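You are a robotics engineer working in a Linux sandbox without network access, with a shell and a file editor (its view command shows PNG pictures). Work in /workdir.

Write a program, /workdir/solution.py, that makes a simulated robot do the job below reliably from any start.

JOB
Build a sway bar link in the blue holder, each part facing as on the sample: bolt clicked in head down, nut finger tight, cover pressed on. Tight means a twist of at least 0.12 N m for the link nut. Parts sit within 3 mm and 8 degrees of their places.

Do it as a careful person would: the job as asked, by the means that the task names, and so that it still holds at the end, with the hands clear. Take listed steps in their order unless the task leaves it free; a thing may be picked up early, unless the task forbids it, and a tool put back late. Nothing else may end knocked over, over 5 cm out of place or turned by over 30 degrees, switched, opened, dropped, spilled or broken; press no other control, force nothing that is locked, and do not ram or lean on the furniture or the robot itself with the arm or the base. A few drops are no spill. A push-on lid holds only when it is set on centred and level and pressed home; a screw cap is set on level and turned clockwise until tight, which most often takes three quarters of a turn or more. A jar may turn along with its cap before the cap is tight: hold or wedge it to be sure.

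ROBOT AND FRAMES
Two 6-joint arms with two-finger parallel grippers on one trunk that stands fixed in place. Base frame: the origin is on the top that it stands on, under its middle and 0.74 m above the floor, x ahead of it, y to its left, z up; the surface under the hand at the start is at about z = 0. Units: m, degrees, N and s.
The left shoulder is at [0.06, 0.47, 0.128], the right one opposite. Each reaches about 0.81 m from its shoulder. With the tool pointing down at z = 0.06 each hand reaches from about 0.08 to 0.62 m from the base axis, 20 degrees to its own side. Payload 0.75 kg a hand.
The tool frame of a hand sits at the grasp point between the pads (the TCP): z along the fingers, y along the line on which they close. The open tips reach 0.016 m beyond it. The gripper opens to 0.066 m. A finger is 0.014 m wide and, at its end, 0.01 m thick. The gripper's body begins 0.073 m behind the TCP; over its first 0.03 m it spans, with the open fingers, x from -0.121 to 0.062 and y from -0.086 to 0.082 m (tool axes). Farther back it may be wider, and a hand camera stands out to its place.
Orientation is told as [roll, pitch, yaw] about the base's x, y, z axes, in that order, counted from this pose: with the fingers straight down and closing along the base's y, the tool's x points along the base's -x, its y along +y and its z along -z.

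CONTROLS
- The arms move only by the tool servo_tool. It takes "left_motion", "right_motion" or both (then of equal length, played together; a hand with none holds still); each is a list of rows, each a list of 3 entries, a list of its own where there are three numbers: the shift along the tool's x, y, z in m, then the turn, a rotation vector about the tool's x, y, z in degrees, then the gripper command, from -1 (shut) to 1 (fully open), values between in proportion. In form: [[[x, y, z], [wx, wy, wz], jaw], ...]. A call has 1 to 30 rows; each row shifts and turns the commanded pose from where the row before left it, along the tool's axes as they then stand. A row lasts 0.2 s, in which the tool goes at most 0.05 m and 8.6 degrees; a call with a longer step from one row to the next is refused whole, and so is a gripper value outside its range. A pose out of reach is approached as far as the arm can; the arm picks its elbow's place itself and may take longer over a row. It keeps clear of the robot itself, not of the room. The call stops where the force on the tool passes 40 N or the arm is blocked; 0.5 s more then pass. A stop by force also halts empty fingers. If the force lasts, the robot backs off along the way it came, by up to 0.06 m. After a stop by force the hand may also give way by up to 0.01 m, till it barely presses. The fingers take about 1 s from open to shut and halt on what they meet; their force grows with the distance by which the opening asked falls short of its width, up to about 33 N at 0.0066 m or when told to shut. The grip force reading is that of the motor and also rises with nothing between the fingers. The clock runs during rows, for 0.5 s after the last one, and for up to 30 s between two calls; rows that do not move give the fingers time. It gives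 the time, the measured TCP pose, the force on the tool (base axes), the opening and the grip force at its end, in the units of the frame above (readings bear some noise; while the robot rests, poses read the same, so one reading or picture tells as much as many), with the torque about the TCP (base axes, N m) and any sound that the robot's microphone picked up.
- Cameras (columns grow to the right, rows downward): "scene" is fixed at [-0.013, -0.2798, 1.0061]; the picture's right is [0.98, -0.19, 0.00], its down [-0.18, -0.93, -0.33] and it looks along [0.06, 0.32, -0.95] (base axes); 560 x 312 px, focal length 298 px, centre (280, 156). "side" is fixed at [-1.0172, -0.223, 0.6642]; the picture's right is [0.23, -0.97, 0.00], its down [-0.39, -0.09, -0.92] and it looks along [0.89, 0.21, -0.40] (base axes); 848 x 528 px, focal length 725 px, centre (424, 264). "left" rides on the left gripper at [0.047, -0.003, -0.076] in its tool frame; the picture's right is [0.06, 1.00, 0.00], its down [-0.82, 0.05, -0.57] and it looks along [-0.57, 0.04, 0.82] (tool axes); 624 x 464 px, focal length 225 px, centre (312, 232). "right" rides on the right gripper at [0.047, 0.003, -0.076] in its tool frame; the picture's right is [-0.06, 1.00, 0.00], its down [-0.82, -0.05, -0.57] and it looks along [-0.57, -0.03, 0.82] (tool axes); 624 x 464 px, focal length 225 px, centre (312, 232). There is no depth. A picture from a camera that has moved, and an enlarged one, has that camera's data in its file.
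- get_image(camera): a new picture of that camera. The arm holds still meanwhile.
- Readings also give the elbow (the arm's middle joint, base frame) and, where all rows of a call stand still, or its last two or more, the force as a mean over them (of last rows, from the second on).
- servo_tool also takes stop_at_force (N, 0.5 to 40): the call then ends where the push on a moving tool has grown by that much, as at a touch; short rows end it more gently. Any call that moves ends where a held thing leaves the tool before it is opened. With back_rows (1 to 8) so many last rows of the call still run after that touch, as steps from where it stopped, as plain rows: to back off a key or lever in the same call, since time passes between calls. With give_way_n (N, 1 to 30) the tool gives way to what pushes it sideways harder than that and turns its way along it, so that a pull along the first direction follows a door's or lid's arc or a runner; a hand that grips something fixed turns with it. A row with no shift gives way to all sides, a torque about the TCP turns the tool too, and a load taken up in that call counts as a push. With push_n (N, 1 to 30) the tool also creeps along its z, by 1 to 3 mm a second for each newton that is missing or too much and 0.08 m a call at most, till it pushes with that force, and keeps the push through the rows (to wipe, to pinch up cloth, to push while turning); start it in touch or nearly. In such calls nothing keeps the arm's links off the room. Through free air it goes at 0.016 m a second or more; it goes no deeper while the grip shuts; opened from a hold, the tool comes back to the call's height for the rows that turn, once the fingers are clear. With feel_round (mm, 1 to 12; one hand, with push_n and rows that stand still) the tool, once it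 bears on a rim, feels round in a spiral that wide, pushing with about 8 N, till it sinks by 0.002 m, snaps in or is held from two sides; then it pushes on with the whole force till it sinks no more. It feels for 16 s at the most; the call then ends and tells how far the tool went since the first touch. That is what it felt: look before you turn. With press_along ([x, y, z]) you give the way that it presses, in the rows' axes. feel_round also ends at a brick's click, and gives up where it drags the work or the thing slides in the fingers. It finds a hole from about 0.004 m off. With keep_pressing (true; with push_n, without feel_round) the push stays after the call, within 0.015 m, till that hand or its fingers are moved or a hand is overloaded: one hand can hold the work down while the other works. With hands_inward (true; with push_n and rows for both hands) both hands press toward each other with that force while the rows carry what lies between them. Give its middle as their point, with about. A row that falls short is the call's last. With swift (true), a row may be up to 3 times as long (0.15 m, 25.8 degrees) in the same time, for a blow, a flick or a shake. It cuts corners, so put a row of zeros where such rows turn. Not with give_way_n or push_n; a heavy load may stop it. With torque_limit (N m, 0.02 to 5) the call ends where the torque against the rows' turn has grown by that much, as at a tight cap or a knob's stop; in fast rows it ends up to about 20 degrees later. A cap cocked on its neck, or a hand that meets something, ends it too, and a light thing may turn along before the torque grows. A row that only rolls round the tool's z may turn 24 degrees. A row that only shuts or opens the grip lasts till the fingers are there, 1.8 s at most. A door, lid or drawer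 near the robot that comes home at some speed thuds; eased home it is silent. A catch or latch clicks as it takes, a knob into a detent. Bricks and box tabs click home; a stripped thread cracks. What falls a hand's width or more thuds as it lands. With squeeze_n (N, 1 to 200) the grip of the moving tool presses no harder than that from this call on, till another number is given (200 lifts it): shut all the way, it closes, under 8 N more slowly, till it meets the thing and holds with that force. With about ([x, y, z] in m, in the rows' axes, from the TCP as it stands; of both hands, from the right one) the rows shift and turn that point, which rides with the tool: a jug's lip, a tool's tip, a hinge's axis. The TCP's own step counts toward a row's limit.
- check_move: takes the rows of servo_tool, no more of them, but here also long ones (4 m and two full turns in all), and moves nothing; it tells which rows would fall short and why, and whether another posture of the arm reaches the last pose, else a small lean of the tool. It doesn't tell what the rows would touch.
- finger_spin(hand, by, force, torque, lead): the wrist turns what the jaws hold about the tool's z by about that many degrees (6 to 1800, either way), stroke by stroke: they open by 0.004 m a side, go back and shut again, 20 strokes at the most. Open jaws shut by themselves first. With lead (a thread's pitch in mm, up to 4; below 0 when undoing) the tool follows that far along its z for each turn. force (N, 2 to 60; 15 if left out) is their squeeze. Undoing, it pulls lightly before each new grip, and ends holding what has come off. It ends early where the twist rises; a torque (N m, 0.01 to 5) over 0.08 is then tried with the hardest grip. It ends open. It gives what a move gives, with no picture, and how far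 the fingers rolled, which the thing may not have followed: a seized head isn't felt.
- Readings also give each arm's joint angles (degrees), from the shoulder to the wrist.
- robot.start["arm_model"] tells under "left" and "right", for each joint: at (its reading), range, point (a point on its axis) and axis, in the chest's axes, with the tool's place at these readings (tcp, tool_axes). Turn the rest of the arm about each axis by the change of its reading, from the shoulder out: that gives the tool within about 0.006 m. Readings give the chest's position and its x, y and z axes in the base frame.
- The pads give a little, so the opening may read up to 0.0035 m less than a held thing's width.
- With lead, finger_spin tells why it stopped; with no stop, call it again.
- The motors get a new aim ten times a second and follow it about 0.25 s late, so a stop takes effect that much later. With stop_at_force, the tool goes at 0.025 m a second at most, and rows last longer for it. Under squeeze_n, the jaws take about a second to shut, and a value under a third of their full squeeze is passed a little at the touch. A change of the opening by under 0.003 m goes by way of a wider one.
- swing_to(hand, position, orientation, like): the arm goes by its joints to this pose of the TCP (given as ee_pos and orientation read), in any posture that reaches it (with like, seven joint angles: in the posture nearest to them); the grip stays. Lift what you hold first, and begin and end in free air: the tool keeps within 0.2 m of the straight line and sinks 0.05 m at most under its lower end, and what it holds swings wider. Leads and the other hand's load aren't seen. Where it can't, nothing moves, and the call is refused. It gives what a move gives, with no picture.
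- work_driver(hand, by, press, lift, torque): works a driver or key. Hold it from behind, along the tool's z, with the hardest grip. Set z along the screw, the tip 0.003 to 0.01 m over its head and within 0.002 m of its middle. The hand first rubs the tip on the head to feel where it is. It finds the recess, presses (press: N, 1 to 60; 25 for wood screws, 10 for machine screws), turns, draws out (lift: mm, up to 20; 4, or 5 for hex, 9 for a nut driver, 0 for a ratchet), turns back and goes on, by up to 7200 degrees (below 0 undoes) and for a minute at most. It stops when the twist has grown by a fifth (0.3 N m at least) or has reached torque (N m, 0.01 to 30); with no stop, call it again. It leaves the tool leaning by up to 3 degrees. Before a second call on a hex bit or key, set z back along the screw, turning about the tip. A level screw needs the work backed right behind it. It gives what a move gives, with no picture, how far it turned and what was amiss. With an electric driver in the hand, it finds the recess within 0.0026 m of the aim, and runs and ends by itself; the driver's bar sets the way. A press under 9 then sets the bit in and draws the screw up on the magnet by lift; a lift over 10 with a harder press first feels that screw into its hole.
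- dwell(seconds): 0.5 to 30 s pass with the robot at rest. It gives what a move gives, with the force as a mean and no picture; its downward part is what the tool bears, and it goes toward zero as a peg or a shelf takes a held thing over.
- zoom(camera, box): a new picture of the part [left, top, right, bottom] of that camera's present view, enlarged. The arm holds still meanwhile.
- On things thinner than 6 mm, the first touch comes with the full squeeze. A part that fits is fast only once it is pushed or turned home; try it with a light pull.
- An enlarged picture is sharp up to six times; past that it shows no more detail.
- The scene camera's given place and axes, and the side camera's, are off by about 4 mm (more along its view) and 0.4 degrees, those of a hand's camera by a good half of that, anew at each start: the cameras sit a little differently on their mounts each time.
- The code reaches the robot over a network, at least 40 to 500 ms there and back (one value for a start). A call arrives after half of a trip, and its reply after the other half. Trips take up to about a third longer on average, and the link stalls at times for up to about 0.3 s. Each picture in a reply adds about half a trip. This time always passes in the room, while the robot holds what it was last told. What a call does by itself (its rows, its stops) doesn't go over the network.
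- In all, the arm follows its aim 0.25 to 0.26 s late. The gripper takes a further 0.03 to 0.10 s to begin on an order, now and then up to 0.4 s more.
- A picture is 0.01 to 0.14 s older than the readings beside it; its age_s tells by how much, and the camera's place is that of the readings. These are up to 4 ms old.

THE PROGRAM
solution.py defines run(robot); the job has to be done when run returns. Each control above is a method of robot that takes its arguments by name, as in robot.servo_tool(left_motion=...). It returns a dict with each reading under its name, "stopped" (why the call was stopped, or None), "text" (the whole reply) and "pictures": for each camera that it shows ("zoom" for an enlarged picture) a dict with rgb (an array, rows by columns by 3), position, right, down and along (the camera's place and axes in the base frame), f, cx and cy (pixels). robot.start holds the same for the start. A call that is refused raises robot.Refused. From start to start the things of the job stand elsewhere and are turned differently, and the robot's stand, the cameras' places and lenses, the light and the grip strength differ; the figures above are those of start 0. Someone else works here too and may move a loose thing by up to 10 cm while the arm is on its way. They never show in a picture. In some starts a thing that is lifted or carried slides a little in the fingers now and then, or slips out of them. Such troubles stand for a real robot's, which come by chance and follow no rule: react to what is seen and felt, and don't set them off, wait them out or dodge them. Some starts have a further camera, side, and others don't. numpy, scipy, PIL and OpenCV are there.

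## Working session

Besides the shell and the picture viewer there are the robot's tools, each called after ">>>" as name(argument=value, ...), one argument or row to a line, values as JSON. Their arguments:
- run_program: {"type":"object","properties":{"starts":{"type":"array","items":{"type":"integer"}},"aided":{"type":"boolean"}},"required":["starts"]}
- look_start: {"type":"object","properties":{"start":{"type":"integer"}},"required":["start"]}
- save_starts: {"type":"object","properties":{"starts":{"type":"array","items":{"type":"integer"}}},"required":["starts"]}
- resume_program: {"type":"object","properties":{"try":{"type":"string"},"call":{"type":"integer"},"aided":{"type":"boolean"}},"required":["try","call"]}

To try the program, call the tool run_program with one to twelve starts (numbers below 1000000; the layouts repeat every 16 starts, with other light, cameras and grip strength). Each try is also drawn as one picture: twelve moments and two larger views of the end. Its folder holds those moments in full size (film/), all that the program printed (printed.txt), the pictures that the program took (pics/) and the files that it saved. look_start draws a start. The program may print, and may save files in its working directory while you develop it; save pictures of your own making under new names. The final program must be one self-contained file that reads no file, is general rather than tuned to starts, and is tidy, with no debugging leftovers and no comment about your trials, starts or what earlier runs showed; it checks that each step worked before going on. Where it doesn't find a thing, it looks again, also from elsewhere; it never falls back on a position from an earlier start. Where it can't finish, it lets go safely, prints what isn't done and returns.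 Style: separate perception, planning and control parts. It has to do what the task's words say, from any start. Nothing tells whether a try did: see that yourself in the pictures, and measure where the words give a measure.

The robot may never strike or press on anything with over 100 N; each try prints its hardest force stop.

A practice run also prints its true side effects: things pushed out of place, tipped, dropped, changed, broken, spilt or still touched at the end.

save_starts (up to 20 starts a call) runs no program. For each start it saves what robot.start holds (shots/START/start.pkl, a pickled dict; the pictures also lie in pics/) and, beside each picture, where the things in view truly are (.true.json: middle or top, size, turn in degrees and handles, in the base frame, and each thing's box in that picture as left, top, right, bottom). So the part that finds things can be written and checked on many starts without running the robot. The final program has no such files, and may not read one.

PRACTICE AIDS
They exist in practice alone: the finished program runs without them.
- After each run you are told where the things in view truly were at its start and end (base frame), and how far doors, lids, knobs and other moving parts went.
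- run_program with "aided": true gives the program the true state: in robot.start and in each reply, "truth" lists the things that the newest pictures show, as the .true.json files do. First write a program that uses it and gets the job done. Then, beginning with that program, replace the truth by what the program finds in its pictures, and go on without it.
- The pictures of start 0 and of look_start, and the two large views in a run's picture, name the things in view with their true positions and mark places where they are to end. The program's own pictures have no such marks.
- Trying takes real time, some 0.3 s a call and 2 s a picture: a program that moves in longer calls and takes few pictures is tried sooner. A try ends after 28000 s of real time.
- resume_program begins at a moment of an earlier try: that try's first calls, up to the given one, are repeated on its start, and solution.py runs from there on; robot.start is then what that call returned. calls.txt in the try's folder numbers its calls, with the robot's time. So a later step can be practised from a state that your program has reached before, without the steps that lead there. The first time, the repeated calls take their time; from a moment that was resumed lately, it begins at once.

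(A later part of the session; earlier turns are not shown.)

```bash
cd /workdir; cat src/k_hand.py; cat src/m_skills.py
```

```text
# ======================================================================
# Control: one arm
# ======================================================================

SHOULDER_ONLY = np.eye(6)[1]


class Link:
    """Passes calls on to the robot, and keeps what its microphone picks up."""

    def __init__(self, robot):
        self.robot, self.start, self.sounds = robot, robot.start, []

    def __call__(self, control, **arguments):
        try:
            reply = getattr(self.robot, control)(**arguments)
        except self.robot.Refused as refusal:
            raise Stuck(f"{control} was refused: {refusal}") from None
        for line in reply["text"].splitlines():
            if line.startswith("heard:"):
                self.sounds += re.findall(r"[a-z]+", line[6:])
                note('HEARD', line)
        return reply

    def latched(self, since=0):
        """Whether the last catch that was heard, from a count of sounds on, snapped in rather than popped out."""
        return [sound for sound in self.sounds[since:] if sound in ("snap", "pop")][-1:] == ["snap"]


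class Hand:
    """Moves one arm by true poses, allowing for the lag that weight and friction leave in its joints."""

    def __init__(self, link, side, calibration):
        self.link, self.side, self.calibration = link, side, calibration
        self.jaw, self.load, self.drift, self.adrift = 1.0, None, np.zeros(6), False
        self.read(link.start)
        self.aim = self.q + self.lag(self.q, 0)

    def read(self, reply):
        self.q = self.calibration.joints(reply, self.side)
        self.width = float(reply[self.side + "_width"])
        self.posture = [float(angle) for angle in reply[self.side + "_joint angles"]]
        self.force = np.array(reply[self.side + "_force"], float)  #D
        self.torque = np.array(reply[self.side + "_wrist_torque"], float)  #D
        return reply

    @property
    def pose(self):
        return self.calibration.tool(self.side, self.q)

    @property
    def true_joints(self):
        return self.q + self.calibration.slip(self.side)

    @property
    def parked(self):
        return norm(self.pose.p - PARKED[self.side].p) < 0.05

    @property
    def holds(self):
        return self.load is not None and self.width > self.load.kind.width - 5 * MM

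    @property
    def opening(self):
        return (self.jaw + 1) / 2 * FULL_WIDTH

    def read_joints(self, pose):
        q = joints_for(self.side, pose)
        if q is None:
            raise Stuck(f"a pose lies beyond the {self.side} arm's reach")
        return q - self.calibration.slip(self.side)

    @staticmethod
    def play(q):
        """Half the range of commands over which friction holds each joint."""
        return np.array([0.12, 0.8 + 0.6 * np.sin(q[1] + UPPER_ARM_BEND), 0.25, 0.15, 0.2, 0.15]) * DEG

    def lag(self, q, way):
        """Command less reading at which each joint slips forward (way 1), slips back (-1) or holds best (0)."""
        play = self.play(q)
        return self.drift + way * play - np.array([0, play[1] + 0.15 * DEG, 0.3 * DEG, 0, 0, 0])

    def holding(self):
        """The ways that keep each joint safely at rest for the least change of its command."""
        play = self.play(self.q)
        safe = np.maximum(1 - 0.7 * DEG / play, 0)
        return np.clip((self.aim - self.q - self.lag(self.q, 0)) / play, -safe, safe)

    def learn_drift(self, before, way):
        """After a move in free air, correct the lag by where the joints came to rest."""
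        play, strain = self.play(self.q), self.aim - self.q - self.lag(self.q, 0)
        slipped = ((self.q - before) * way > 0.06 * DEG) & (np.abs(way) == 1)
        surplus = strain - np.where(slipped, way * play, np.clip(strain, -play, play))
        self.drift = np.clip(self.drift + 0.4 * surplus, -1.5 * DEG, 1.5 * DEG)

    def rows(self, joints):
        """The servo's rows that lead from each posture to the next."""
        poses = [tool_at(self.side, q) for q in joints]
        moves = [a.inv * b for a, b in zip(poses, poses[1:])]
        return [[move.p.tolist(), (rotvec(move.R) / DEG).tolist(), self.jaw] for move in moves]

    def may_reach(self, poses):
        """Whether the robot lets the tool go through some poses, which it does not close to its own body."""
        goals = [self.read_joints(pose) for pose in poses]
        for goal in goals:
            rows = self.rows([*np.linspace(self.aim, goals[0], 8), goal])
            if f"row {len(rows)}:" in self.link("check_move", **{self.side + "_motion": rows})["text"]:
                note('barred', tool_at(self.side, goal).p * 1000, goal / DEG)
                return False
        return True

    def drive(self, aims, step=0.04, rest=0, **options):
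        """Take the commanded joints through the aims, then stand still for so many rows."""
        joints = [self.aim]
        for aim in aims:
            last = joints[-1]
            shift, turn = 5 * np.linalg.norm([row[:2] for row in self.rows(np.linspace(last, aim, 6))], axis=2).max(0)
            count = max(stride(last, aim) / step, shift / step, turn / 7, np.abs(aim - last).max() / (7 * DEG))
            joints += list(np.linspace(last, aim, int(count) + 2)[1:])
        joints += [joints[-1]] * rest
        while len(joints) > 1:
            rows = self.rows(joints[:31])
            reply = self.read(self.link("servo_tool", **{self.side + "_motion": rows}, **options))
            if reply["stopped"] or "out of reach" in reply["text"]:
                note('STOPPED', brief(reply))
                self.aim, self.adrift = self.q + self.lag(self.q, 0), True
                raise Halted(f"the {self.side} arm was stopped: {reply['stopped'] or 'out of reach'}")
            joints = joints[len(rows):]
            self.aim = joints[0]

    def anchor(self):
        """In free air, set the commanded pose to a known one."""
        self.drift, self.adrift = np.zeros(6), False
        self.aim = self.q + self.lag(self.q, 0)
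        pose = tool_at(self.side, self.aim).moved(-self.calibration.footing[self.side])
        angles = Rotation.from_matrix(pose.R @ DOWN).as_euler("xyz", degrees=True)
        self.read(self.link("swing_to", hand=self.side, position=pose.p.tolist(), orientation=angles.tolist(),
                            like=self.posture))

    def through(self, joints, step, free=True):
        """Go through postures as they are read, each joint led by the lag that its way of turning calls for."""
        aims, way = [], None
        for a, b in zip(joints, joints[1:]):
            last, way = way, np.clip((b - a) * LEVERS / (0.1 * stride(a, b) + 1e-9), -1, 1)
            if last is None or np.abs(way - last).max() > 0.7:
                aims.append(a + self.lag(a, way))
            aims.append(b + self.lag(b, way))
        self.drive(aims, step)
        if free:
            self.learn_drift(joints[-2], way)

    def follow(self, path):
        """Go along true joint waypoints."""
        self.through([q - self.calibration.slip(self.side) for q in path], 0.04)

    def slide(self, goal, step=0.01, free=True):
        """Go straight to a pose."""
        start = self.pose
        shares = np.linspace(0, 1, int(norm(goal.p - start.p) / 0.015) + 2)
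        self.through([self.read_joints(start.toward(goal, share)) for share in shares], step, free)

    def open(self, width, rest=3, **options):
        self.set_opening(width)
        self.drive([], rest=rest, **options)

    def set_opening(self, width):
        """Have the fingers go to a width during the next move."""
        self.jaw = float(np.clip(2 * width / FULL_WIDTH - 1, -1, 1))

    def nudge(self, turn, rest=0):
        """Slowly turn some joints and hold the others; returns the way that each was led."""
        way = np.where(turn != 0, np.sign(turn), self.holding())
        self.drive([self.q + turn + self.lag(self.q, way)], 0.004, rest)
        return way

    def relax(self):
        """Command what keeps every joint where it is."""
        self.nudge(np.zeros(6))

    def raised(self, goal, height, point=(0, 0, 0)):
        """The pose from which the shoulder alone lowers a point of the tool by a height into the goal."""
        q = self.read_joints(goal) + self.calibration.slip(self.side)
        return tool_at(self.side, q + SHOULDER_ONLY * height / joint_slope(self.side, q, point)[2, 1])

    def sink(self, depth, point=(0, 0, 0)):
        """Lower a point of the tool by the shoulder alone; what stops it is pressed by about 1 N for each mm left."""
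        self.nudge(-SHOULDER_ONLY * depth / joint_slope(self.side, self.true_joints, point)[2, 1], rest=1)

    def settle(self, goal, point=(0, 0, 0), within=0.5 * MM, slack=2 * MM, tries=14):
        """Nudge single joints until a point of the tool is at its place in the goal, or within slack of it on the
        shoulder's arc. Returns how many nudges that took."""
        target = self.read_joints(goal)
        for attempt in range(tries):
            miss, ease = goal(point) - self.pose(point), 1 + attempt / tries
            if norm(miss) > 20 * MM:
                raise Stuck(f"the {self.side} hand does not get where it should")
            slope = joint_slope(self.side, self.true_joints, point)
            turn = np.zeros(6)
            turn[[1, 3, 4]] = np.linalg.solve(slope[:, [1, 3, 4]], miss)
            lean = angle_between(tool_at(self.side, self.true_joints + turn).axis, goal.axis)
            aside = norm(slope[:2, 3:5] @ turn[3:5])
            spin = (goal.minus(self.pose)[3:]) @ goal.axis
            if aside < within * ease and abs(miss[2]) < slack * ease and lean < 1.5 * DEG * ease and abs(spin) < 2 * DEG:
                note('settled', attempt, miss * 1000, round(aside * 1000, 2), goal.minus(self.pose)[3:] / DEG)
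                return attempt
            if lean > 1.3 * DEG * ease:
                turn = target - self.q
            turn[5] = spin * (abs(spin) > 1.2 * DEG)
            worth = np.abs(turn) * np.r_[np.linalg.norm(slope, axis=0)[:5], 1]
            turn *= worth > np.array([within, 0.7 * slack, within, 0.5 * within, 0.5 * within, 0])
            before = self.q
            self.learn_drift(before, self.nudge(turn))
            note('   nudge', miss * 1000, turn / DEG, (self.q - before) / DEG, self.drift / DEG)
        note('UNSETTLED', (goal(point) - self.pose(point)) * 1000, goal.minus(self.pose)[3:] / DEG)
        return tries

    def rise(self, height):
        """Go straight up, from wherever the arm may be in touch."""
        self.slide(self.pose.moved(height * UP), free=False)
        if self.adrift:
            self.anchor()

    def roll(self, angle):
        """Turn the wrist alone to an angle."""
        self.drive([np.r_[self.aim[:5], angle]])

    def twist(self, angle, torque):
        """Turn the wrist by an angle against a thread; returns whether the torque (N m) ended that."""
        try:
            self.drive([self.aim + angle * np.eye(6)[5]], torque_limit=torque)
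        except Halted as halt:
            note('twist', halt, self.q[5] / DEG, self.torque, self.width)
            if "torque" not in str(halt):
                raise
            return True
        return False


# ======================================================================
# Control: taking parts and setting them down
# ======================================================================

FOUND, SURE = 0.3, 0.45


class Handling:
    """Picks parts up, keeps track of them in the hand, and sets them down."""

    def __init__(self, rig):
        self.rig, self.scene, self.eyes, self.planner = rig, rig.scene, rig.eyes, rig.planner

    def missed(self, hand, part):
        """Note that a part is not there for a hand; one on a peg is given up only after some more looks."""
        self.scene.mirages.append((part.kind, part.pose.p, hand.pose(HAND_CAMERA[hand.side])))
        if part.peg is None or len(self.scene.failed_looks(part)) > 1:
            self.scene.forget(part)
        return Stuck(f"a {part.kind.name} is not where it was seen")

    def examine(self, part):
        """Tell from close by how a loose part lies."""
        hand = self.rig.look_at(part.pose.p, 10 * DEG, 0.04 + part.kind.half, part=part)
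        view = self.eyes.at(hand.side, corners(part.kind.shape, part.pose), 15 * MM)
        fit = self.scene.study(view, part)
        note('examined', part.kind.name, part.pose.p * 1000, part.pose.axis, '->', fit.pose.p * 1000, fit.pose.axis, [(round(f.score, 2), round(angle_between(f.pose.axis, UP) / DEG)) for f in best_fit.all])
        if fit.score < FOUND:
            raise self.missed(hand, part)
        part.pose, part.doubt, part.examined = fit.pose, 1.5 * MM, True

    def refit(self, hand, grasp, reach):
        """Fit the part of a grasp in an enlarged picture, near where it is believed to be."""
        part = grasp.part
        kind = part.kind
        shape, target = (BOLT_END, part.pose * BOLT_TIP) if kind is BOLT else (kind.shape, part.pose)
        view = self.eyes.at(hand.side, corners(shape, target), reach + 3 * MM)
        prior = spread((5 * MM, 5 * MM, 1.5 * MM), (1 if kind is BOLT else 4) * DEG, 20 * DEG, target.axis)
        hiders = self.scene.hiders(target.p, [part])
        fit = best_of(locate(view, shape, start, prior, reach, hiders, keep=2) for start in spins(shape, target))
        pose = fit.pose * target.inv * part.pose
        note('refit', kind.name, round(fit.score, 2), pose.minus(part.pose) * np.repeat([1000, 1 / DEG], 3), pose.p * 1000)
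        if fit.score < FOUND:
            raise self.missed(hand, part)
        if kind is NUT:
            grasp.R = rot_z(wrap(pose.minus(part.pose)[5], 60 * DEG)) @ grasp.R
        part.pose = pose

    def take(self, grasp):
        hand, part = self.rig.hands[grasp.side], grasp.part
        note('TAKE', part.kind.name, part.peg, grasp.side, 'cost %.1f clearance %.0f bite %.1f' % (grasp.cost, grasp.clearance / MM, grasp.bite / MM), 'axis', grasp.R[:, 2])
        hand.set_opening(grasp.opening)
        self.rig.travel(hand, grasp.backed(HOVER))
        self.refit(hand, grasp, 8 * MM)
        above = grasp.bite + 4 * MM + min(part.kind.half - grasp.along, 12 * MM)
        hand.slide(grasp.backed(above))
        self.refit(hand, grasp, 3 * MM)
        hand.settle(grasp.backed(above), grasp.pinch, 1.2 * MM)
        hand.slide(grasp.tool)
        hand.settle(grasp.tool, grasp.pinch, 0.8 * MM, 0.8 * MM)
        hand.open(0, rest=4)
        note('gripped', round(hand.width * 1000, 1), hand.pose.inv(grasp.tool.p) * 1000)
        if not -4 * MM < hand.width - grasp.width < 3.5 * MM:
            hand.open(grasp.opening)
            raise self.missed(hand, part)
        hand.load = Part(part.kind, hand.pose.inv * part.pose, 0.0)
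        hand.load.pose.p[1] = 0
        try:
            hand.slide(self.planner.lift(hand, part))
        finally:
            if hand.holds:
                self.scene.forget(part)
        self.check_load(hand)

    def check_load(self, hand):
        """Find how the load lies in the fingers; returns by what angle it has turned there."""
        load, kind = hand.load, hand.load.kind
        if not hand.holds:
            raise Stuck(f"the {kind.name} has slipped out of the fingers")
        before = load.pose
        fit = self.sight_bolt(hand) if kind is BOLT else self.sight_load(hand)
        new = hand.pose.inv * fit.pose
        note('load', round(fit.score, 2), new.minus(before) * np.repeat([1000, 1 / DEG], 3), new.p * 1000, new.axis / DEG)
        if fit.score < FOUND:
            raise Stuck(f"the {kind.name} is not seen in the fingers")
        load.pose = new
        return min(angle_between(new.axis, axis) for axis in (before.axis, -before.axis)[:1 + kind.two_ended])

    def sight_load(self, hand):
        """Fit the load where it was; only if it is not clearly there, also as if it had swivelled in the fingers."""
        load, kind = hand.load, hand.load.kind
        hiders = [hidden_by(BOLT.shape, part.pose) for part in self.scene.stack[:1]]
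        pose = hand.pose * load.pose
        view = self.eyes.at(hand.side, corners(kind.shape, pose), 6 * MM)
        fit = fit_held(view, kind.shape, pose, hiders)
        unmoved = norm(fit.pose.p - pose.p) < 1.2 * MM and angle_between(fit.pose.axis, pose.axis) < 2.5 * DEG
        if fit.score < (FOUND if unmoved else SURE):
            pivot = hand.pose * Pose(None, (PAD_X, 0, min(load.pose.p[2], TIP_Z - 4 * MM)))
            swivelled = fit_swivelled(view, kind, pose, pivot, hiders)
            centred = abs(hand.pose.inv(swivelled.pose.p)[1]) < 2 * MM
            note('   unsure', round(fit.score, 2), fit.count, round(swivelled.score, 2), swivelled.count, centred)
            if centred and swivelled.score > fit.score + 0.08 and swivelled.worth() > 1.1 * fit.worth():
                return swivelled
        return fit

    def sight_bolt(self, hand):
        load = hand.load
        view = self.eyes.at(hand.side, corners(BOLT_END, hand.pose * load.pose * BOLT_TIP), 6 * MM)
        fit = fit_held(view, BOLT_END, hand.pose * load.pose * BOLT_TIP)
        if fit.score > FOUND:
            note('   end', round(fit.score, 2), hand.pose.inv(fit.pose.p) * 1000)
            held = Pose(load.pose.R, hand.pose.inv(fit.pose.p)) * BOLT_TIP.inv
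            for reach in (8 * MM, 30 * MM):
                view = self.eyes.at(hand.side, (hand.pose * held)([(0, 0, -0.079)]), 12 * MM + reach)
                fit = fit_head(view, hand.pose * held, reach)
                if fit.score > FOUND:
                    break
        return fit

    def let_go(self, hand):
        if hand.opening == 0:
            hand.open(hand.width + 12 * MM)
        hand.load = None

    def set_down(self, hand, step):
        tool, load = self.planner.setting(hand, step), hand.load
        note('SET DOWN', tool.p * 1000, 'axis', tool.axis, 'tilt', step.tilt(tool * load.pose) / DEG)
        self.rig.travel(hand, tool.moved(0.035 * UP), 12 * MM)
        hand.slide(tool.moved(4 * MM * UP))
        hand.sink(hand.pose(load.pose.p)[2] - tool(load.pose.p)[2] + 3 * MM, load.pose.p)
        hand.relax()
        note('set', (hand.pose(load.pose.p) - tool(load.pose.p)) * 1000, hand.force)
        self.scene.parts.append(Part(load.kind, hand.pose * load.pose, 5 * MM))
        self.let_go(hand)
        hand.slide(hand.pose.moved(0.04 * UP))
        hand.rise(self.planner.way_out(hand))

    def pick_up(self, part, step, direct=True):
        """Take a part so that it can be mounted or else turned toward that; one that is new is only examined."""
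        if not part.examined:
            return self.examine(part)
        grasp = direct and self.planner.direct_grasp(part, step) or self.planner.turning_grasp(part, step)
        if grasp is None:
            part.examined, self.planner.failed_grasps = False, []
            raise Stuck(f"neither hand can get at a {part.kind.name}")
        try:
            self.take(grasp)
        except Stuck:
            self.planner.failed_grasps.append(grasp.tool)
            part.examined = part.peg is not None
            raise

    def make_room(self):
        """Move the loose parts that lie right beside the link's place to free spots."""
        for _ in range(12):
            hand, parts = self.rig.loaded_hand(), self.planner.in_the_way()
            if hand:
                self.set_down(hand, first_step(hand.load.kind))
            elif parts:
                self.pick_up(parts[0], first_step(parts[0].kind), direct=False)

    def fetch(self, step):
        """Take a part for a step, turning it over first if need be; returns the hand's offer of it."""
        for _ in range(16):
            hand, part = self.rig.loaded_hand(), self.planner.choose(step)
            if hand:
                offer = self.planner.offer(hand.side, hand.load, step)
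                if offer:
                    return hand, offer
                self.set_down(hand, step)
            elif part:
                self.pick_up(part, step)
            else:
                raise Stuck(f"no {step.kind.name} is found")
        raise Stuck(f"the {step.kind.name} could not be turned the right way up")
```

```bash
cd /workdir; cat src/h_space.py; cat src/l_rig.py
```

```text
# ======================================================================
# Planning: free space, and routes through it
# ======================================================================

class Block:
    """A box, or with two half sizes (radius, half length) a cylinder, that is kept clear of by a berth."""

    def __init__(self, pose, half, berth=0.0, name=""):
        self.pose, self.half, self.berth, self.name = pose, np.array(half, float), berth, name
        self.reach = norm(self.half) + berth

    def distance(self, points):
        q = np.abs((points - self.pose.p) @ self.pose.R)
        if len(self.half) == 2:
            q = np.stack([np.hypot(q[..., 0], q[..., 1]), q[..., 2]], -1)
        q = q - self.half
        return np.linalg.norm(np.maximum(q, 0), axis=-1) + np.minimum(q.max(-1), 0) - self.berth


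class Cloud:
    """Balls (x, y, z, radius) that are kept clear of like a block."""

    def __init__(self, balls, berth, name):
        self.balls, self.berth, self.name = balls, berth, name
        self.pose = Pose(None, balls[:, :3].mean(0))
        self.reach = (np.linalg.norm(balls[:, :3] - self.pose.p, axis=1) + balls[:, 3]).max() + berth

    def distance(self, points):
        return (cdist(points, self.balls[:, :3]) - self.balls[:, 3]).min(1) - self.berth


def column(at, radius, low, high, berth=0.0, name=""):
    return Block(Pose(None, (at[0], at[1], (low + high) / 2)), (radius, (high - low) / 2), berth, name)


ROBOT_BLOCKS = [Block(Pose(rot_y(-20 * DEG), (-0.103, 0, 0.377)), (0.017, 0.3), 4 * MM, "pole"),
                column((0, 0), 0.05, 0, 0.05, 2 * MM, "pole foot"), column((0, 0), 0.042, 0, 0.085, 2 * MM, "pole mount"),
                column((0, 0), 0.03, 0, 0.112, 2 * MM, "pole socket")]
for shoulder in SHOULDER.values():
    ROBOT_BLOCKS += [column(shoulder, 0.062, 0, 0.16, 4 * MM, "turret"),
                     column(shoulder, 0.105, 0, 0.02, 0, "arm foot"),
                     Block(Pose(None, (shoulder[0] - 0.13, shoulder[1], 0.035)), (0.07, 0.05, 0.035), 4 * MM, "arm box")]
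OUTSKIRTS = [Block(Pose(None, (x, y, 0.13)), (0.1, 0.25, 0.14), name="outskirts")
             for x, y in ((0.56, -0.2), (0.56, 0.2), (0.51, -0.67), (-0.36, -0.2), (-0.36, 0.2))]
TABLE = Block(Pose(None, (0, 0, -0.5)), (2, 2, 0.5), name="table")


def finger_balls():
    """Balls (x, y, z, radius) that fill a shut gripper's finger on the +y side."""
    balls = []
    for h in (1, 3, 6, 10, 15, 21, 28, 36, 46, 58, 72):
        inner, outer = 0.07 * h, min(2.2 + 0.42 * h, 31)
        r = (outer - inner) / 2
        low, high = max(-3.2 - 0.4 * h, -29) + r, min(8 + 0.3 * h, 29) - r
        balls += [(x, inner + r, 16.7 - h, r) for x in np.linspace(low, high, 3)]
    return np.array(balls) * MM


FINGER_BALLS = finger_balls()
BODY_BALLS = np.array([(x, y, -86, 17) for x in (-8, 8) for y in range(-70, 71, 20)]
                      + [(51, 0, -82, 13), (34, 0, -90, 12), (-96, 0, -102, 26), (-78, 0, -115, 26), (-45, 0, -122, 22)]
                      + [(0, 0, z, 30) for z in (-125, -160, -200)]) * MM


def gripper_balls(width):
    finger = FINGER_BALLS + [0, width / 2, 0, 0]
    return np.vstack([finger, finger * [1, -1, 1, 1], BODY_BALLS])


def part_balls(kind, pose):
    """Balls that fill a part."""
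    if kind is BOLT:
        balls = [(0, 0, z, 5) for z in range(-72, 80, 8)] + [(*heading(k)[:2] * 6, -78.8, 3.2) for k in np.arange(6) * 60 * DEG]
    else:
        radius, half = kind.radius / MM, kind.half / MM
        r = min(0.6 * radius, half)
        balls = [(*heading(a)[:2] * (radius - r), z, r) for a in np.arange(8) * 45 * DEG
                 for z in np.unique(np.linspace(r - half, half - r, int(half / r) + 1))]
    return placed(np.array(balls) * MM, pose)


def placed(balls, pose):
    return np.c_[pose(balls[:, :3]), balls[:, 3]]


def arm_balls(side, q, wrist):
    elbow, share = elbow_at(side, q), np.linspace(0, 1, 8)[:, None]
    links = np.vstack([wrist + share * (elbow - wrist), elbow + 0.45 * share[1::2] * (SHOULDER[side] - elbow)])
    return np.c_[links, np.full(len(links), 0.036)]


class Space:
    """The room that one arm has, with the balls that its hand and what it holds fill."""

    def __init__(self, side, blocks, balls):
        self.side, self.blocks, self.balls = side, blocks, balls

    def gaps(self, tools, joints=None):
        """For each tool pose the least distance to a block."""
        balls = np.array([placed(self.balls, tool) for tool in tools])
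        if joints is not None:
            arms = [arm_balls(self.side, q, tool.p - HAND_LENGTH * tool.axis) for q, tool in zip(joints, tools)]
            balls = np.concatenate([balls, arms], 1)
        centres, radii = balls[..., :3], balls[..., 3]
        least = np.full(len(tools), 0.05)
        for block in self.blocks:
            near = np.linalg.norm(centres - block.pose.p, axis=-1) < block.reach + radii + 0.05
            if near.any():
                np.minimum.at(least, near.nonzero()[0], block.distance(centres[near]) - radii[near])
        return least

    def leeways(self, tools):
        """For each tool pose about how far the hand is from where the robot refuses poses to guard the arm's foot."""
        balls = np.array([placed(self.balls, tool) for tool in tools])
        distances = np.linalg.norm(balls[..., :3] - flat(SHOULDER[self.side]) - 0.06 * UP, axis=-1)
        return (distances - balls[..., 3]).min(1) - 0.11

    def gap(self, tools):
        """The least distance along some tool poses; below zero where the arm cannot take one of them."""
        joints = [self.reach(tool) for tool in tools]
        return -1.0 if any(q is None for q in joints) else float(self.gaps(tools, joints).min())

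    def reach(self, tool):
        q = joints_for(self.side, tool)
        usable = q is not None and (q > SAFE_LOW).all() and (q < SAFE_HIGH).all() and wrist_radius(q) > 0.05
        return q if usable else None

    def margins(self, joints):
        tools = [tool_at(self.side, q) for q in joints]
        return np.c_[self.gaps(tools, joints), self.leeways(tools)]

    def route(self, start, goal, berth=20 * MM):
        """Joint waypoints from start to goal that keep the berth, but for as near as the two ends lie."""
        ends = np.array([start, goal])
        end_margins = self.margins(ends)

        def wanted(joints):
            away = np.array([stride(joints, end) for end in ends])
            return np.minimum((berth, 25 * MM), (end_margins[:, None] - 1.5 * MM + 0.1 * away[..., None]).min(0))

        def free(a, b):
            joints = np.linspace(a, b, int(stride(a, b) / (8 * MM)) + 2)
            return all((self.margins(part) >= wanted(part)).all() for part in (joints[::5], joints))

        if free(start, goal):
            return [start, goal]
        path = self.grow_trees(start, goal, free)
        return path and shortened(path, free)

    def grow_trees(self, start, goal, free):
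        chance = np.random.default_rng(0)
        trees = [[[start]], [[goal]]]
        for turn in range(500):
            mine, other = trees[turn % 2], trees[1 - turn % 2]
            aim = self.sample(chance, start, goal, min(1.0, 0.3 + turn / 80))
            if aim is None:
                continue
            branch = min(mine, key=lambda path: stride(path[-1], aim))
            share = min(1.0, chance.choice([0.04, 0.1, 0.3]) / max(stride(branch[-1], aim), 1e-9))
            aim = branch[-1] + share * (aim - branch[-1])
            if free(branch[-1], aim):
                mine.append(branch + [aim])
                for far in sorted(other, key=lambda path: stride(path[-1], aim))[:2]:
                    if free(aim, far[-1]):
                        path = mine[-1] + far[::-1]
                        return path[::-1] if turn % 2 else path
        return None

    def sample(self, chance, start, goal, width):
        """A posture with the tool over the work area, somewhere about the way from start to goal."""
        tool = tool_at(self.side, start + chance.uniform(-0.1, 1.1) * (goal - start))
        point = np.clip(tool.p + width * chance.normal(size=3) * [0.12, 0.12, 0.05] + 0.05 * UP,
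                        (-0.15, -0.45, 0.06), (0.36, 0.45, 0.33))
        upright = turn_onto(tool.axis, unit(tool.axis - chance.uniform(0, 2) * UP)) @ tool.R
        return self.reach(Pose(rot_z(width * chance.normal() * 60 * DEG) @ upright, point))


SAFE_LOW = np.maximum(JOINT_LOW + 7 * DEG, np.array([-180, -180, 24, -100, 15, -180]) * DEG)
SAFE_HIGH = JOINT_HIGH - np.array([7, 5, 5, 75, 5, 7]) * DEG
LEVERS = np.array([0.45, 0.45, 0.35, 0.2, 0.2, 0.12])


def stride(a, b):
    """About how far (m) the hand's parts move between two postures."""
    return np.linalg.norm((a - b) * LEVERS, axis=-1)


def shortened(path, free):
    for _ in range(2):
        dense = [path[0]] + [a + share * (b - a) for a, b in zip(path, path[1:]) for share in (0.33, 0.67, 1)]
        path, k = [dense[0]], 0
        while k < len(dense) - 1:
            k = next((j for j in range(len(dense) - 1, k + 1, -1) if free(dense[k], dense[j])), k + 1)
            path.append(dense[k])
        path.reverse()
    return path


# ======================================================================
# Control: moving about and looking
# ======================================================================

WORK_AREA = np.array([(x, y, z) for x in (-0.15, 0.40) for y in (-0.42, 0.42) for z in (0, 0.05)]
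                     + [(x, y, 0.2) for x in (-0.12, 0.38) for y in (-0.2, 0.2)])
SEARCH_PLACES = [(-0.02, 0.17), (0.2, 0.3), (0.22, 0.08), (0.22, -0.1), (0.2, -0.3), (-0.02, -0.2)]
FAR_LOOKS = [(0, 0, 0.28), (80, 0, 0.23), (-80, 0, 0.23), (0, -20, 0.24), (0, 30, 0.22)]
NEAR_LOOKS = [(-50, 0, 0.2), (60, 0, 0.12)]


class Rig:
    """The robot with what it knows: it moves its hands clear of things, and looks."""

    def __init__(self, robot):
        self.link = Link(robot)
        self.calibration = Calibration(robot.start)
        self.hands = {side: Hand(self.link, side, self.calibration) for side in SIDES}
        self.eyes = Eyes(self.link, self.calibration, self.hands)
        self.scene = Scene(self.calibration)
        self.planner = Planner(self.scene, self.hands)

    def loaded_hand(self):
        return next((hand for hand in self.hands.values() if hand.load), None)

    def travel(self, hand, goal, berth=20 * MM, but=()):
        self.park(self.hands[other_side(hand.side)])
        hand.follow(self.planner.route(hand, goal, berth, but))

    def park(self, hand):
        if not hand.parked:
            hand.follow(self.planner.route(hand, PARKED[hand.side]))
            hand.anchor()

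    def draw_back(self):
        """Take both hands up and out of the scene camera's view, before anything is known of the table."""
        for side, hand in self.hands.items():
            tucked = joints_for(side, Pose(grip_axes(hand.q[0]), flat(SHOULDER[side]) + 0.33 * heading(hand.q[0]) + 0.3 * UP))
            hand.follow([hand.true_joints, tucked, joints_for(side, PARKED[side])])
            hand.anchor()

    def hiders(self, hand, point, but=()):
        """Tests for what the hand's load and the parts about a point hide."""
        load = [hidden_by(hand.load.kind.shape, hand.pose * hand.load.pose)] if hand.load else []
        return load + self.scene.hiders(point, but)

    def look_at(self, point, pitch, distance, turn=0.0, part=None):
        """Bring a hand's camera to see a point, and the part there, from close by; returns that hand."""
        rated = []
        for side, hand in self.hands.items():
            effort = norm(flat(point - SHOULDER[side])) + 0.3 * self.planner.idle(side) + bool(hand.load)
            poses = self.planner.lookouts(side, point, turn, pitch, distance, 15 * MM)
            for rank, pose in enumerate(poses if part else islice(poses, 1)):
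                blindness = self.planner.blindness(side, pose, part) if part else 0
                rated.append((effort + 0.02 * rank + blindness, hand, pose))
        if not rated:
            raise Stuck("neither hand's camera can be brought to the place")
        _, hand, pose = min(rated, key=lambda entry: entry[0])
        if not hand.load:
            hand.set_opening(FULL_WIDTH)
        self.travel(hand, pose, 15 * MM)
        return hand

    def sight_fingertips(self, hand):
        """Learn how the camera sits on the hand."""
        shape = fingertips(FULL_WIDTH)
        view = self.eyes.at(hand.side, corners(shape, hand.pose), 12 * MM)
        view.blind[:] = False
        tool = self.calibration.tool(hand.side, view.q)
        fit = locate(view, shape, tool, spread(8 * MM, 0.05 * DEG, 0.5 * DEG, view.pose.axis), 8 * MM,
                     shakes=depth_shakes(view, tool, 0.015))
        note('tips', hand.side, round(fit.score, 2))
        return fit.score > 0.4 and self.calibration.learn(view, fit)

    def sight_fixture(self, hand, name):
        """Learn from a fixture where the hand truly is."""
        shape, pose = FIXTURES[name], self.scene.fixture(name)
        doubt = self.calibration.doubt(self.eyes.lens(hand.side), name)
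        view = self.eyes.at(hand.side, corners(shape, pose), 2.5 * doubt + 4 * MM)
        view.blind |= silhouette(view, POLE, Pose())
        hiders = self.hiders(hand, pose.p, [part for part in self.scene.parts if part.peg]) if doubt < 3 * MM else ()
        fit = fit_fixture(view, shape, self.scene.stocked(name), pose, doubt, hiders)
        taken = fit.score > 0.35 and self.calibration.learn(view, fit, name)
        note('fixture', hand.side, name, 'doubt %.1f score %.2f' % (doubt / MM, fit.score), taken, self.calibration.last[0], self.calibration.last[1] * np.repeat([1000, 1 / DEG], 3))
        return taken

    def sight_from(self, hand, names, turn, pitch, distance):
        """Sight the nearest of some fixtures that the hand can get a look at in this way."""
        shoulder = SHOULDER[hand.side]
        for name in sorted(self.scene.fixtures & names, key=lambda name: norm(self.scene.fixture(name).p - shoulder)):
            for pose in self.planner.lookouts(hand.side, self.scene.fixture(name).p, turn * DEG, pitch * DEG, distance, 20 * MM):
                self.travel(hand, pose)
                return self.sight_fixture(hand, name)
        return False

    def calibrate(self, hand):
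        for looks in (FAR_LOOKS, FAR_LOOKS[:1] + FAR_LOOKS[:0:-1]):
            self.sight_fingertips(hand)
            boards = self.scene.fixtures - {"holder"} or {"holder"}
            taken = sum(self.sight_from(hand, boards, *look) for look in looks)
            self.sight_fingertips(hand)
            if taken >= 3:
                for look in NEAR_LOOKS:
                    self.sight_from(hand, {"holder"}, *look)
                return
            self.calibration.unlearn([s for s in self.calibration.sightings if s.source == hand.side])
        raise Stuck(f"the {hand.side} hand cannot tell where it is")

    def overview(self):
        for hand in self.hands.values():
            self.park(hand)
        return self.eyes.mosaic("scene", WORK_AREA, 0.75 * MM)

    def get_bearings(self):
        """Find the fixtures, learn from them where the hands truly are, and find the parts."""
        view = self.overview()
        self.scene.note_layout(view)
        if not self.scene.fixtures:
            raise Stuck("neither the holder nor a parts board is seen")
        for hand in self.hands.values():
            self.calibrate(hand)
        self.scene.note_layout(self.calibration.adopt(view))
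        self.scene.note_parts(view)
        self.search(layout=True)
        if "holder" not in self.scene.fixtures:
            raise Stuck("the holder is not found")

    def search(self, layout=False):
        """Look with the hands' cameras for the parts that are still missing, or for the rest of the layout too."""
        for x, y in SEARCH_PLACES:
            kinds = [kind for kind in KINDS if self.scene.lacks(kind)]
            if kinds or layout and self.scene.unknown():
                note('search', self.scene.unknown(), x, y)
                hand = self.look_at(np.array([x, y, 0]), -10 * DEG, 0.25 if layout else 0.2)
                around = [(x + dx, y + dy, 0) for dx in (-0.17, 0.17) for dy in (-0.17, 0.17)]
                view = self.eyes.mosaic(hand.side, np.array(around), 0.7 * MM)
                if layout:
                    self.scene.note_layout(view)
                self.scene.note_parts(view, kinds)

    def survey(self):
        """Bring what is known of the table up to date."""
        view = self.overview()
        self.scene.follow_boards(view)
        self.scene.note_layout(view)
        self.scene.note_parts(view)
        self.search()
```

```bash
cd /workdir; cat src/n_build.py src/o_job.py; cat runs/043_start95/notes.txt | cut -c1-260
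```

```text
# ======================================================================
# Control: building the link
# ======================================================================

SEEK = [0.35 * MM * np.sqrt(max(k - 2, 0)) * heading(2.4 * k) for k in range(14)]
STROKE, TWIST_STEP, MOST_TORQUE = 300 * DEG, 17 * DEG, 0.3


class Builder:
    """Puts the parts on the link."""

    def __init__(self, rig):
        self.rig, self.scene, self.eyes, self.planner = rig, rig.scene, rig.eyes, rig.planner
        self.handling, self.tight = Handling(rig), False

    def sight(self, hand, shape, pose, reach):
        """Fit a piece of the link in a picture from a hand's camera."""
        view = self.eyes.at(hand.side, corners(shape, pose), reach + 2 * MM)
        own = [part for part in self.scene.stack if part.kind.shape is (BOLT.shape if shape is BOLT_END else shape)][-1:]
        hiders = self.rig.hiders(hand, pose.p, own)
        prior = spread((3 * MM, 3 * MM, 1.5 * MM), 1.5 * DEG, 20 * DEG)
        fit = best_of(locate(view, shape, start, prior, reach, hiders) for start in spins(shape, pose))
        note('sight', round(fit.score, 2), fit.count, fit.pose.minus(pose) * np.repeat([1000, 1 / DEG], 3), fit.pose.p * 1000)
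        return fit

    def sight_top(self, hand, shape, pose, reach=7 * MM):
        fit = self.sight(hand, shape, pose, reach)
        if fit.score < FOUND or abs(fit.pose.p[2] - pose.p[2]) > 6 * MM:
            raise Stuck("the top of the link is not seen")
        return Pose(rot_z(fit.pose.yaw), fit.pose.p)

    def sight_tip(self, hand, offer):
        """Aim an offer at the top of the link as the hand's own camera sees it."""
        self.rig.travel(hand, self.planner.tip_lookout(hand, offer, self.eyes.lens(hand.side)), 10 * MM)
        self.keep_hold(hand)
        shape, pose = offer.step.target(offer.place)
        offer.place = self.sight_top(hand, shape, pose)((offer.step.entry - pose.p[2]) * UP)

    def sight_pocket(self, hand, offer):
        """Aim an offer at the holder's pocket as the hand's own camera sees it."""
        self.rig.travel(hand, offer.tool(12 * MM), 8 * MM)
        self.rig.sight_fixture(hand, "holder")
        self.keep_hold(hand)
        holder = self.scene.fixture("holder")
        offer.seat, offer.place = offer.step.seat(holder), holder.p + offer.step.entry * UP

    def depth(self, hand, offer):
        return offer.place[2] - hand.pose(offer.mouth)[2]

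    def hover(self, hand, offer, shift=0.0):
        """Hold the load just over its entry, where the shoulder alone will lower it in."""
        for looks in range(4):
            goal = hand.raised(offer.tool().moved(shift), 4 * MM, offer.mouth)
            if norm(goal(offer.mouth) - hand.pose(offer.mouth)) > 6 * MM:
                hand.slide(hand.raised(goal, 3 * MM, offer.mouth))
            if not hand.settle(goal, offer.mouth, (0.65 if looks else 0.4) * MM, (2 if looks else 1.5) * MM) and looks:
                return
            self.keep_hold(hand)

    def keep_hold(self, hand):
        if self.handling.check_load(hand) > 8 * DEG:
            raise Stuck(f"the {hand.load.kind.name} has turned in the fingers")

    def enter(self, hand, offer, is_in, presses):
        """Lower the load until it has gone in; where it bears on the rim, lift it and try again."""
        for shift in SEEK:
            self.hover(hand, offer, shift)
            hand.sink(6 * MM - self.depth(hand, offer), offer.mouth)
            note('sunk', (hand.pose(offer.mouth) - offer.place) * 1000)
            for press in presses:
                if self.depth(hand, offer) > 2 * MM and not is_in():
                    hand.sink(press * MM, offer.mouth)
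                    note('pressed', press, (hand.pose(offer.mouth) - offer.place) * 1000, hand.force)
            if is_in():
                return
            hand.sink(-4 * MM - self.depth(hand, offer), offer.mouth)
            self.keep_hold(hand)
        raise Stuck(f"the {offer.step.kind.name} does not go in")

    def hand_over(self, hand, step):
        """From here on the load belongs to the link."""
        pose = hand.pose * hand.load.pose if step.kind is NUT else step.seat(self.scene.fixture("holder"))
        self.scene.stack.append(Part(step.kind, pose, 0.0))
        hand.load = None

    def release(self, hand, offer, height):
        self.hand_over(hand, offer.step)
        hand.relax()
        self.handling.let_go(hand)
        hand.slide(offer.tool(height))

    def click_in(self, hand, offer, presses):
        heard = len(self.rig.link.sounds)
        self.enter(hand, offer, lambda: self.rig.link.latched(heard), presses)

    def seat_bolt(self, hand, offer):
        self.sight_pocket(hand, offer)
        self.click_in(hand, offer, (7, 10, 13))
        self.release(hand, offer, 25 * MM)

    def thread_on(self, hand, offer):
        self.sight_tip(hand, offer)
        deepest = self.planner.deepest(hand, offer)
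        self.enter(hand, offer, lambda: self.depth(hand, offer) > 7 * MM, (6, 7))
        self.keep_hold(hand)
        while deepest - self.depth(hand, offer) > 4 * MM:
            depth = self.depth(hand, offer)
            hand.slide(offer.tool(-min(deepest, depth + 25 * MM)), free=False)
            note('down', (hand.pose(offer.mouth) - offer.place) * 1000)
            if self.depth(hand, offer) < depth + 2 * MM:
                break
        self.release(hand, offer, 8 * MM)

    def start_nut(self, hand, offer):
        self.sight_tip(hand, offer)
        self.enter(hand, offer, lambda: self.depth(hand, offer) > 1.6 * MM, ())
        self.hand_over(hand, offer.step)
        self.run_down(hand)

    def stroke(self, hand, nut):
        """Turn the gripped nut for as far as the wrist goes; returns whether it resisted before that.

        A tight nut stops the wrist by its torque or, if the grip is too weak for that, forces the pads apart."""
        held, narrowest, resists = hand.pose.inv * nut.pose, hand.width, False
        hand.sink(THREAD_PITCH + 1.3 * MM, held.p)
        while hand.aim[5] < STROKE / 2 and not resists:
            resists = hand.twist(TWIST_STEP, MOST_TORQUE) or hand.width > narrowest + 1 * MM
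            narrowest = min(narrowest, hand.width)
            note('   twist %.0f %.2f %.1f %.1f' % (hand.q[5] / DEG, hand.torque[2], hand.width * 1000, hand.pose.p[2] * 1000))
        note('stroke', resists, hand.q[5] / DEG, ((hand.pose * held).p - nut.pose.p) * 1000, (hand.pose * held).p * 1000, hand.torque, hand.width)
        nut.pose = hand.pose * held
        return resists

    def reach_over(self, shape, pose):
        """Bring an empty hand over a piece at the top of the link; returns it, and where its camera sees the piece."""
        side, tool = self.planner.over_link(BOLT_TOP + 16 * MM)
        hand = self.rig.hands[side]
        hand.set_opening(NUT.width + 11 * MM)
        self.rig.travel(hand, tool, 10 * MM)
        pose = self.sight_top(hand, shape, pose)
        hand.settle(tool.moved(flat(pose.p - tool.p)), TIP_Z * UP)
        return hand, pose

    def grip_nut(self, hand, nut):
        """With the open fingers around the nut, wind the wrist back and shut them on two of its flats."""
        grasp = nut_grasp(nut.pose, waist_toward(hand.side, nut.pose.p) + STROKE / 2 - 20 * DEG)
        hand.roll(hand.read_joints(grasp)[5])
        nut.pose = self.sight_top(hand, NUT.shape, Pose(rot_z(nut.pose.yaw), nut.pose.p), 3 * MM)
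        hand.settle(nut_grasp(nut.pose, Pose(grasp.R @ DOWN).yaw), TIP_Z * UP, 0.5 * MM, 0.8 * MM)
        hand.open(0, rest=3)
        note('gripped', round(hand.width * 1000, 1), hand.q[5] / DEG)
        if abs(hand.width - NUT.width) > 2.5 * MM:
            raise Stuck("the fingers do not get hold of the nut")

    def run_down(self, hand):
        """Turn the nut that the fingers grip, stroke by stroke, until it is tight on its seat."""
        nut = self.scene.stack[-1]
        for _ in range(14):
            stopped = self.stroke(hand, nut)
            self.tight = stopped and nut.pose.p[2] < NUT_HEIGHT + 4 * MM
            hand.relax()
            hand.open(NUT.width + 11 * MM)
            if self.tight:
                return hand.rise(self.planner.way_out(hand))
            self.grip_nut(hand, nut)
        raise Stuck("the nut does not get tight")

    def resume_nut(self):
        nut = self.scene.stack[-1]
        hand, nut.pose = self.reach_over(NUT.shape, Pose(None, nut.pose.p))
        hand.slide(nut_grasp(nut.pose, Pose(hand.pose.R @ DOWN).yaw))
        self.grip_nut(hand, nut)
        self.run_down(hand)

    def press_cover(self, hand, offer):
        self.sight_tip(hand, offer)
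        self.click_in(hand, offer, (6, 9, 13, 18))
        hand.sink(6 * MM, offer.mouth)
        self.release(hand, offer, 14 * MM)

    def push_home(self, step):
        """Press on a mounted part with the fingertips; on a ring, they straddle the bolt."""
        seat = step.seat(self.scene.fixture("holder"))
        hand, _ = self.reach_over(*((COVER.shape, seat) if step.kind is COVER else (BOLT_END, bolt_end(seat.p))))
        hand.open({BOLT: 0, COVER: 10 * MM}.get(step.kind, 14 * MM))
        start = hand.pose
        room = start(TIP_Z * UP)[2] - max(step.height + step.kind.half, BOLT_TOP - 0.05)
        for depth in np.arange(room, 0, -10 * MM)[::-1]:
            hand.slide(start.moved(-depth * UP), free=False)
            if hand.pose.p[2] > start.p[2] - depth + 5 * MM:
                break
        hand.sink(10 * MM, TIP_Z * UP)
        hand.slide(start, free=False)

    def back_off(self, hand, step):
        """Free a hand from where a step broke off; a ring that is on the bolt, or a part lost over it, stays there."""
        if hand.load and hand.load.kind is step.kind:
            place = hand.pose(hand.load.pose.p) - self.scene.fixture("holder").p
            threaded = step.kind not in (BOLT, NUT, COVER) and place[2] + step.mouth < BOLT_TOP - 7 * MM
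            if norm(flat(place)) < 20 * MM and (threaded or not hand.holds):
                self.hand_over(hand, step)
        if not hand.holds:
            self.handling.let_go(hand)
        hand.rise(self.planner.way_out(hand))

    def mount(self, step):
        hand, offer = self.handling.fetch(step)
        note('OFFER', hand.side, 'cost %.1f' % offer.cost, joints_for(hand.side, offer.tool()) / DEG)
        checkpoint(self.rig, 'held ' + step.kind.name)  #D
        {BOLT: self.seat_bolt, NUT: self.start_nut, COVER: self.press_cover}.get(step.kind, self.thread_on)(hand, offer)


# ======================================================================
# Control: the job
# ======================================================================

class Job:
    """Works through the steps, checks each, and gets over what goes wrong on the way."""

    def __init__(self, robot):
        self.rig = Rig(robot)
        self.scene, self.builder = self.rig.scene, Builder(self.rig)
        self.done, self.heard = 0, 0

    @property
    def step(self):
        return STEPS[min(self.done, len(STEPS) - 1)]

    def seen_on_link(self, step):
        """The pose in which a step's part is seen on the link, from one of a few sides, if it is."""
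        seat = step.seat(self.scene.fixture("holder"))
        shape, pose = (BOLT_END, bolt_end(seat.p)) if step.kind is BOLT else (step.kind.shape, seat)
        for turn in np.array([0, 60, -60]) * DEG:
            hand = self.rig.look_at(pose.p, 25 * DEG, 0.1, turn)
            for rise in np.array([0, 5, 10] if step.kind in (NUT, COVER) else [0]) * MM:
                fit = self.builder.sight(hand, shape, pose.moved(rise * UP), 6 * MM)
                if fit.score > 0.4:
                    return seat.moved(fit.pose.p - pose.p)
        return None

    def is_seated(self, step):
        pose = self.seen_on_link(step)
        return pose is not None and abs(pose.p[2] - step.seat(self.scene.fixture("holder")).p[2]) < 4 * MM

    def trace(self, step):
        """Find out whether a step's part, which no hand holds, is on the link or on the table."""
        stack = self.scene.stack
        if len(stack) > self.done:
            pose = self.seen_on_link(step)
            stack[-1].unseen = pose is None
            if pose is not None:
                stack[-1].pose = pose
                return
        self.rig.survey()
        if not self.scene.lacks(step.kind):
            del stack[self.done:]
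            self.builder.tight &= step.kind is not NUT

    def work(self, failures):
        """Do the present step, or what is left of it, and check it."""
        step = self.step
        if failures:
            self.recover(failures)
        if len(self.scene.stack) == self.done:
            self.builder.mount(step)
        elif step.kind is NUT and not self.builder.tight:
            self.builder.resume_nut()
        elif step.kind is not NUT and not self.is_seated(step):
            self.builder.push_home(step)
        if not self.is_seated(step):
            raise Stuck(f"the {step.kind.name} is not seen in its place")
        self.scene.stack[-1].unseen = False
        catch, since = (step, self.heard) if step.kind is COVER else (STEPS[0], 0)
        if not self.rig.link.latched(since):
            self.builder.push_home(catch)
            if not self.rig.link.latched(since):
                raise Stuck(f"the {catch.kind.name} does not click in")

    def free_hands(self):
        for hand in self.rig.hands.values():
            if hand.adrift or not hand.parked:
                self.builder.back_off(hand, self.step)

    def recover(self, failures):
        """Look again for what was lost; a part that keeps failing is set down, to be grasped anew."""
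        hand = self.rig.loaded_hand()
        if hand is None:
            self.trace(self.step)
        elif failures % 3 == 0 and self.step.kind is not BOLT:
            self.builder.handling.set_down(hand, self.step)

    def persist(self, action, tries):
        """Try an action, which is told how often it has failed, until it works."""
        for failures in range(tries):
            try:
                if failures:
                    self.free_hands()
                return action(failures)
            except Stuck as trouble:
                note('TROUBLE', trouble)
                if failures == tries - 1:
                    raise
                print(f"Trying again: {trouble}.")

    def prepare(self, failures):
        if failures and self.rig.loaded_hand() is None:
            self.rig.survey()
        self.builder.handling.make_room()

    def build(self):
        self.rig.draw_back()
        self.persist(lambda failures: self.rig.get_bearings(), 3)
        checkpoint(self, 'bearings')  #D
        self.persist(self.prepare, 8)
        while self.done < len(STEPS):
            checkpoint(self, 'step %d' % self.done)  #D
            self.persist(self.work, 10)
            self.done, self.heard = self.done + 1, len(self.rig.link.sounds)

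    def withdraw(self):
        """Set down whatever is still held, and take the hands away from the work."""
        with suppress(Stuck):
            self.free_hands()
        for hand in self.rig.hands.values():
            with suppress(Stuck):
                if hand.load:
                    self.builder.handling.set_down(hand, self.step)
            with suppress(Stuck):
                self.rig.park(hand)


def main(robot):
    job = Job(robot)
    try:
        job.build()
        print("The link is built: bolt clicked in, nut tight, cover pressed on.")
    except Stuck as trouble:
        print(f"Stopped, because {trouble}. Not done:", ", ".join(step.kind.name for step in STEPS[job.done:]))
    job.withdraw()
[52] examined spacer [ 46.57 341.34   8.25] [-0.99  0.1  -0.06] -> [ 47.51 341.61   6.6 ] [-1.    0.07 -0.  ] [(0.65, 90), (0.36, 88), (0.32, 90), (0.21, 89), (0.04, 2)]
[55] TAKE spacer None left cost 10.2 clearance 4 bite 2.0 axis [ 0.03  0.34 -0.94]
[56] STOPPED left hand out of reach, approached as far as the arm can: row 14 (row 14: the arm would meet the robot's body; short by 0.006 m and 4.0 degrees)
[56] TROUBLE the left arm was stopped: out of reach
[60] examined spacer [ 47.51 341.61   6.6 ] [-1.    0.07 -0.  ] -> [ 47.5  341.31   6.7 ] [-1.    0.07 -0.01] [(0.65, 90), (0.37, 88), (0.32, 87), (0.23, 89), (0.04, 2)]
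[63] TAKE spacer None left cost 13.9 clearance 4 bite 1.4 axis [ 0.52  0.11 -0.85]
[64] STOPPED left hand out of reach, approached as far as the arm can: row 17 (row 17: the arm would meet the robot's body; short by 0.005 m and 3.0 degrees)
[64] TROUBLE the left arm was stopped: out of reach
[68] examined spacer [ 47.5  341.31   6.7 ] [-1.    0.07 -0.01] -> [ 47.49 341.37   6.72] [-1.    0.07 -0.  ] [(0.64, 90), (0.37, 88), (0.26, 83), (0.22, 88), (0.04, 2)]
[71] TAKE spacer None left cost 10.1 clearance 4 bite 2.1 axis [ 0.03  0.34 -0.94]
[72] STOPPED left hand out of reach, approached as far as the arm can: row 18 (row 18: the arm would meet the robot's body; short by 0.008 m and 6.0 degrees)
[72] TROUBLE the left arm was stopped: out of reach
```

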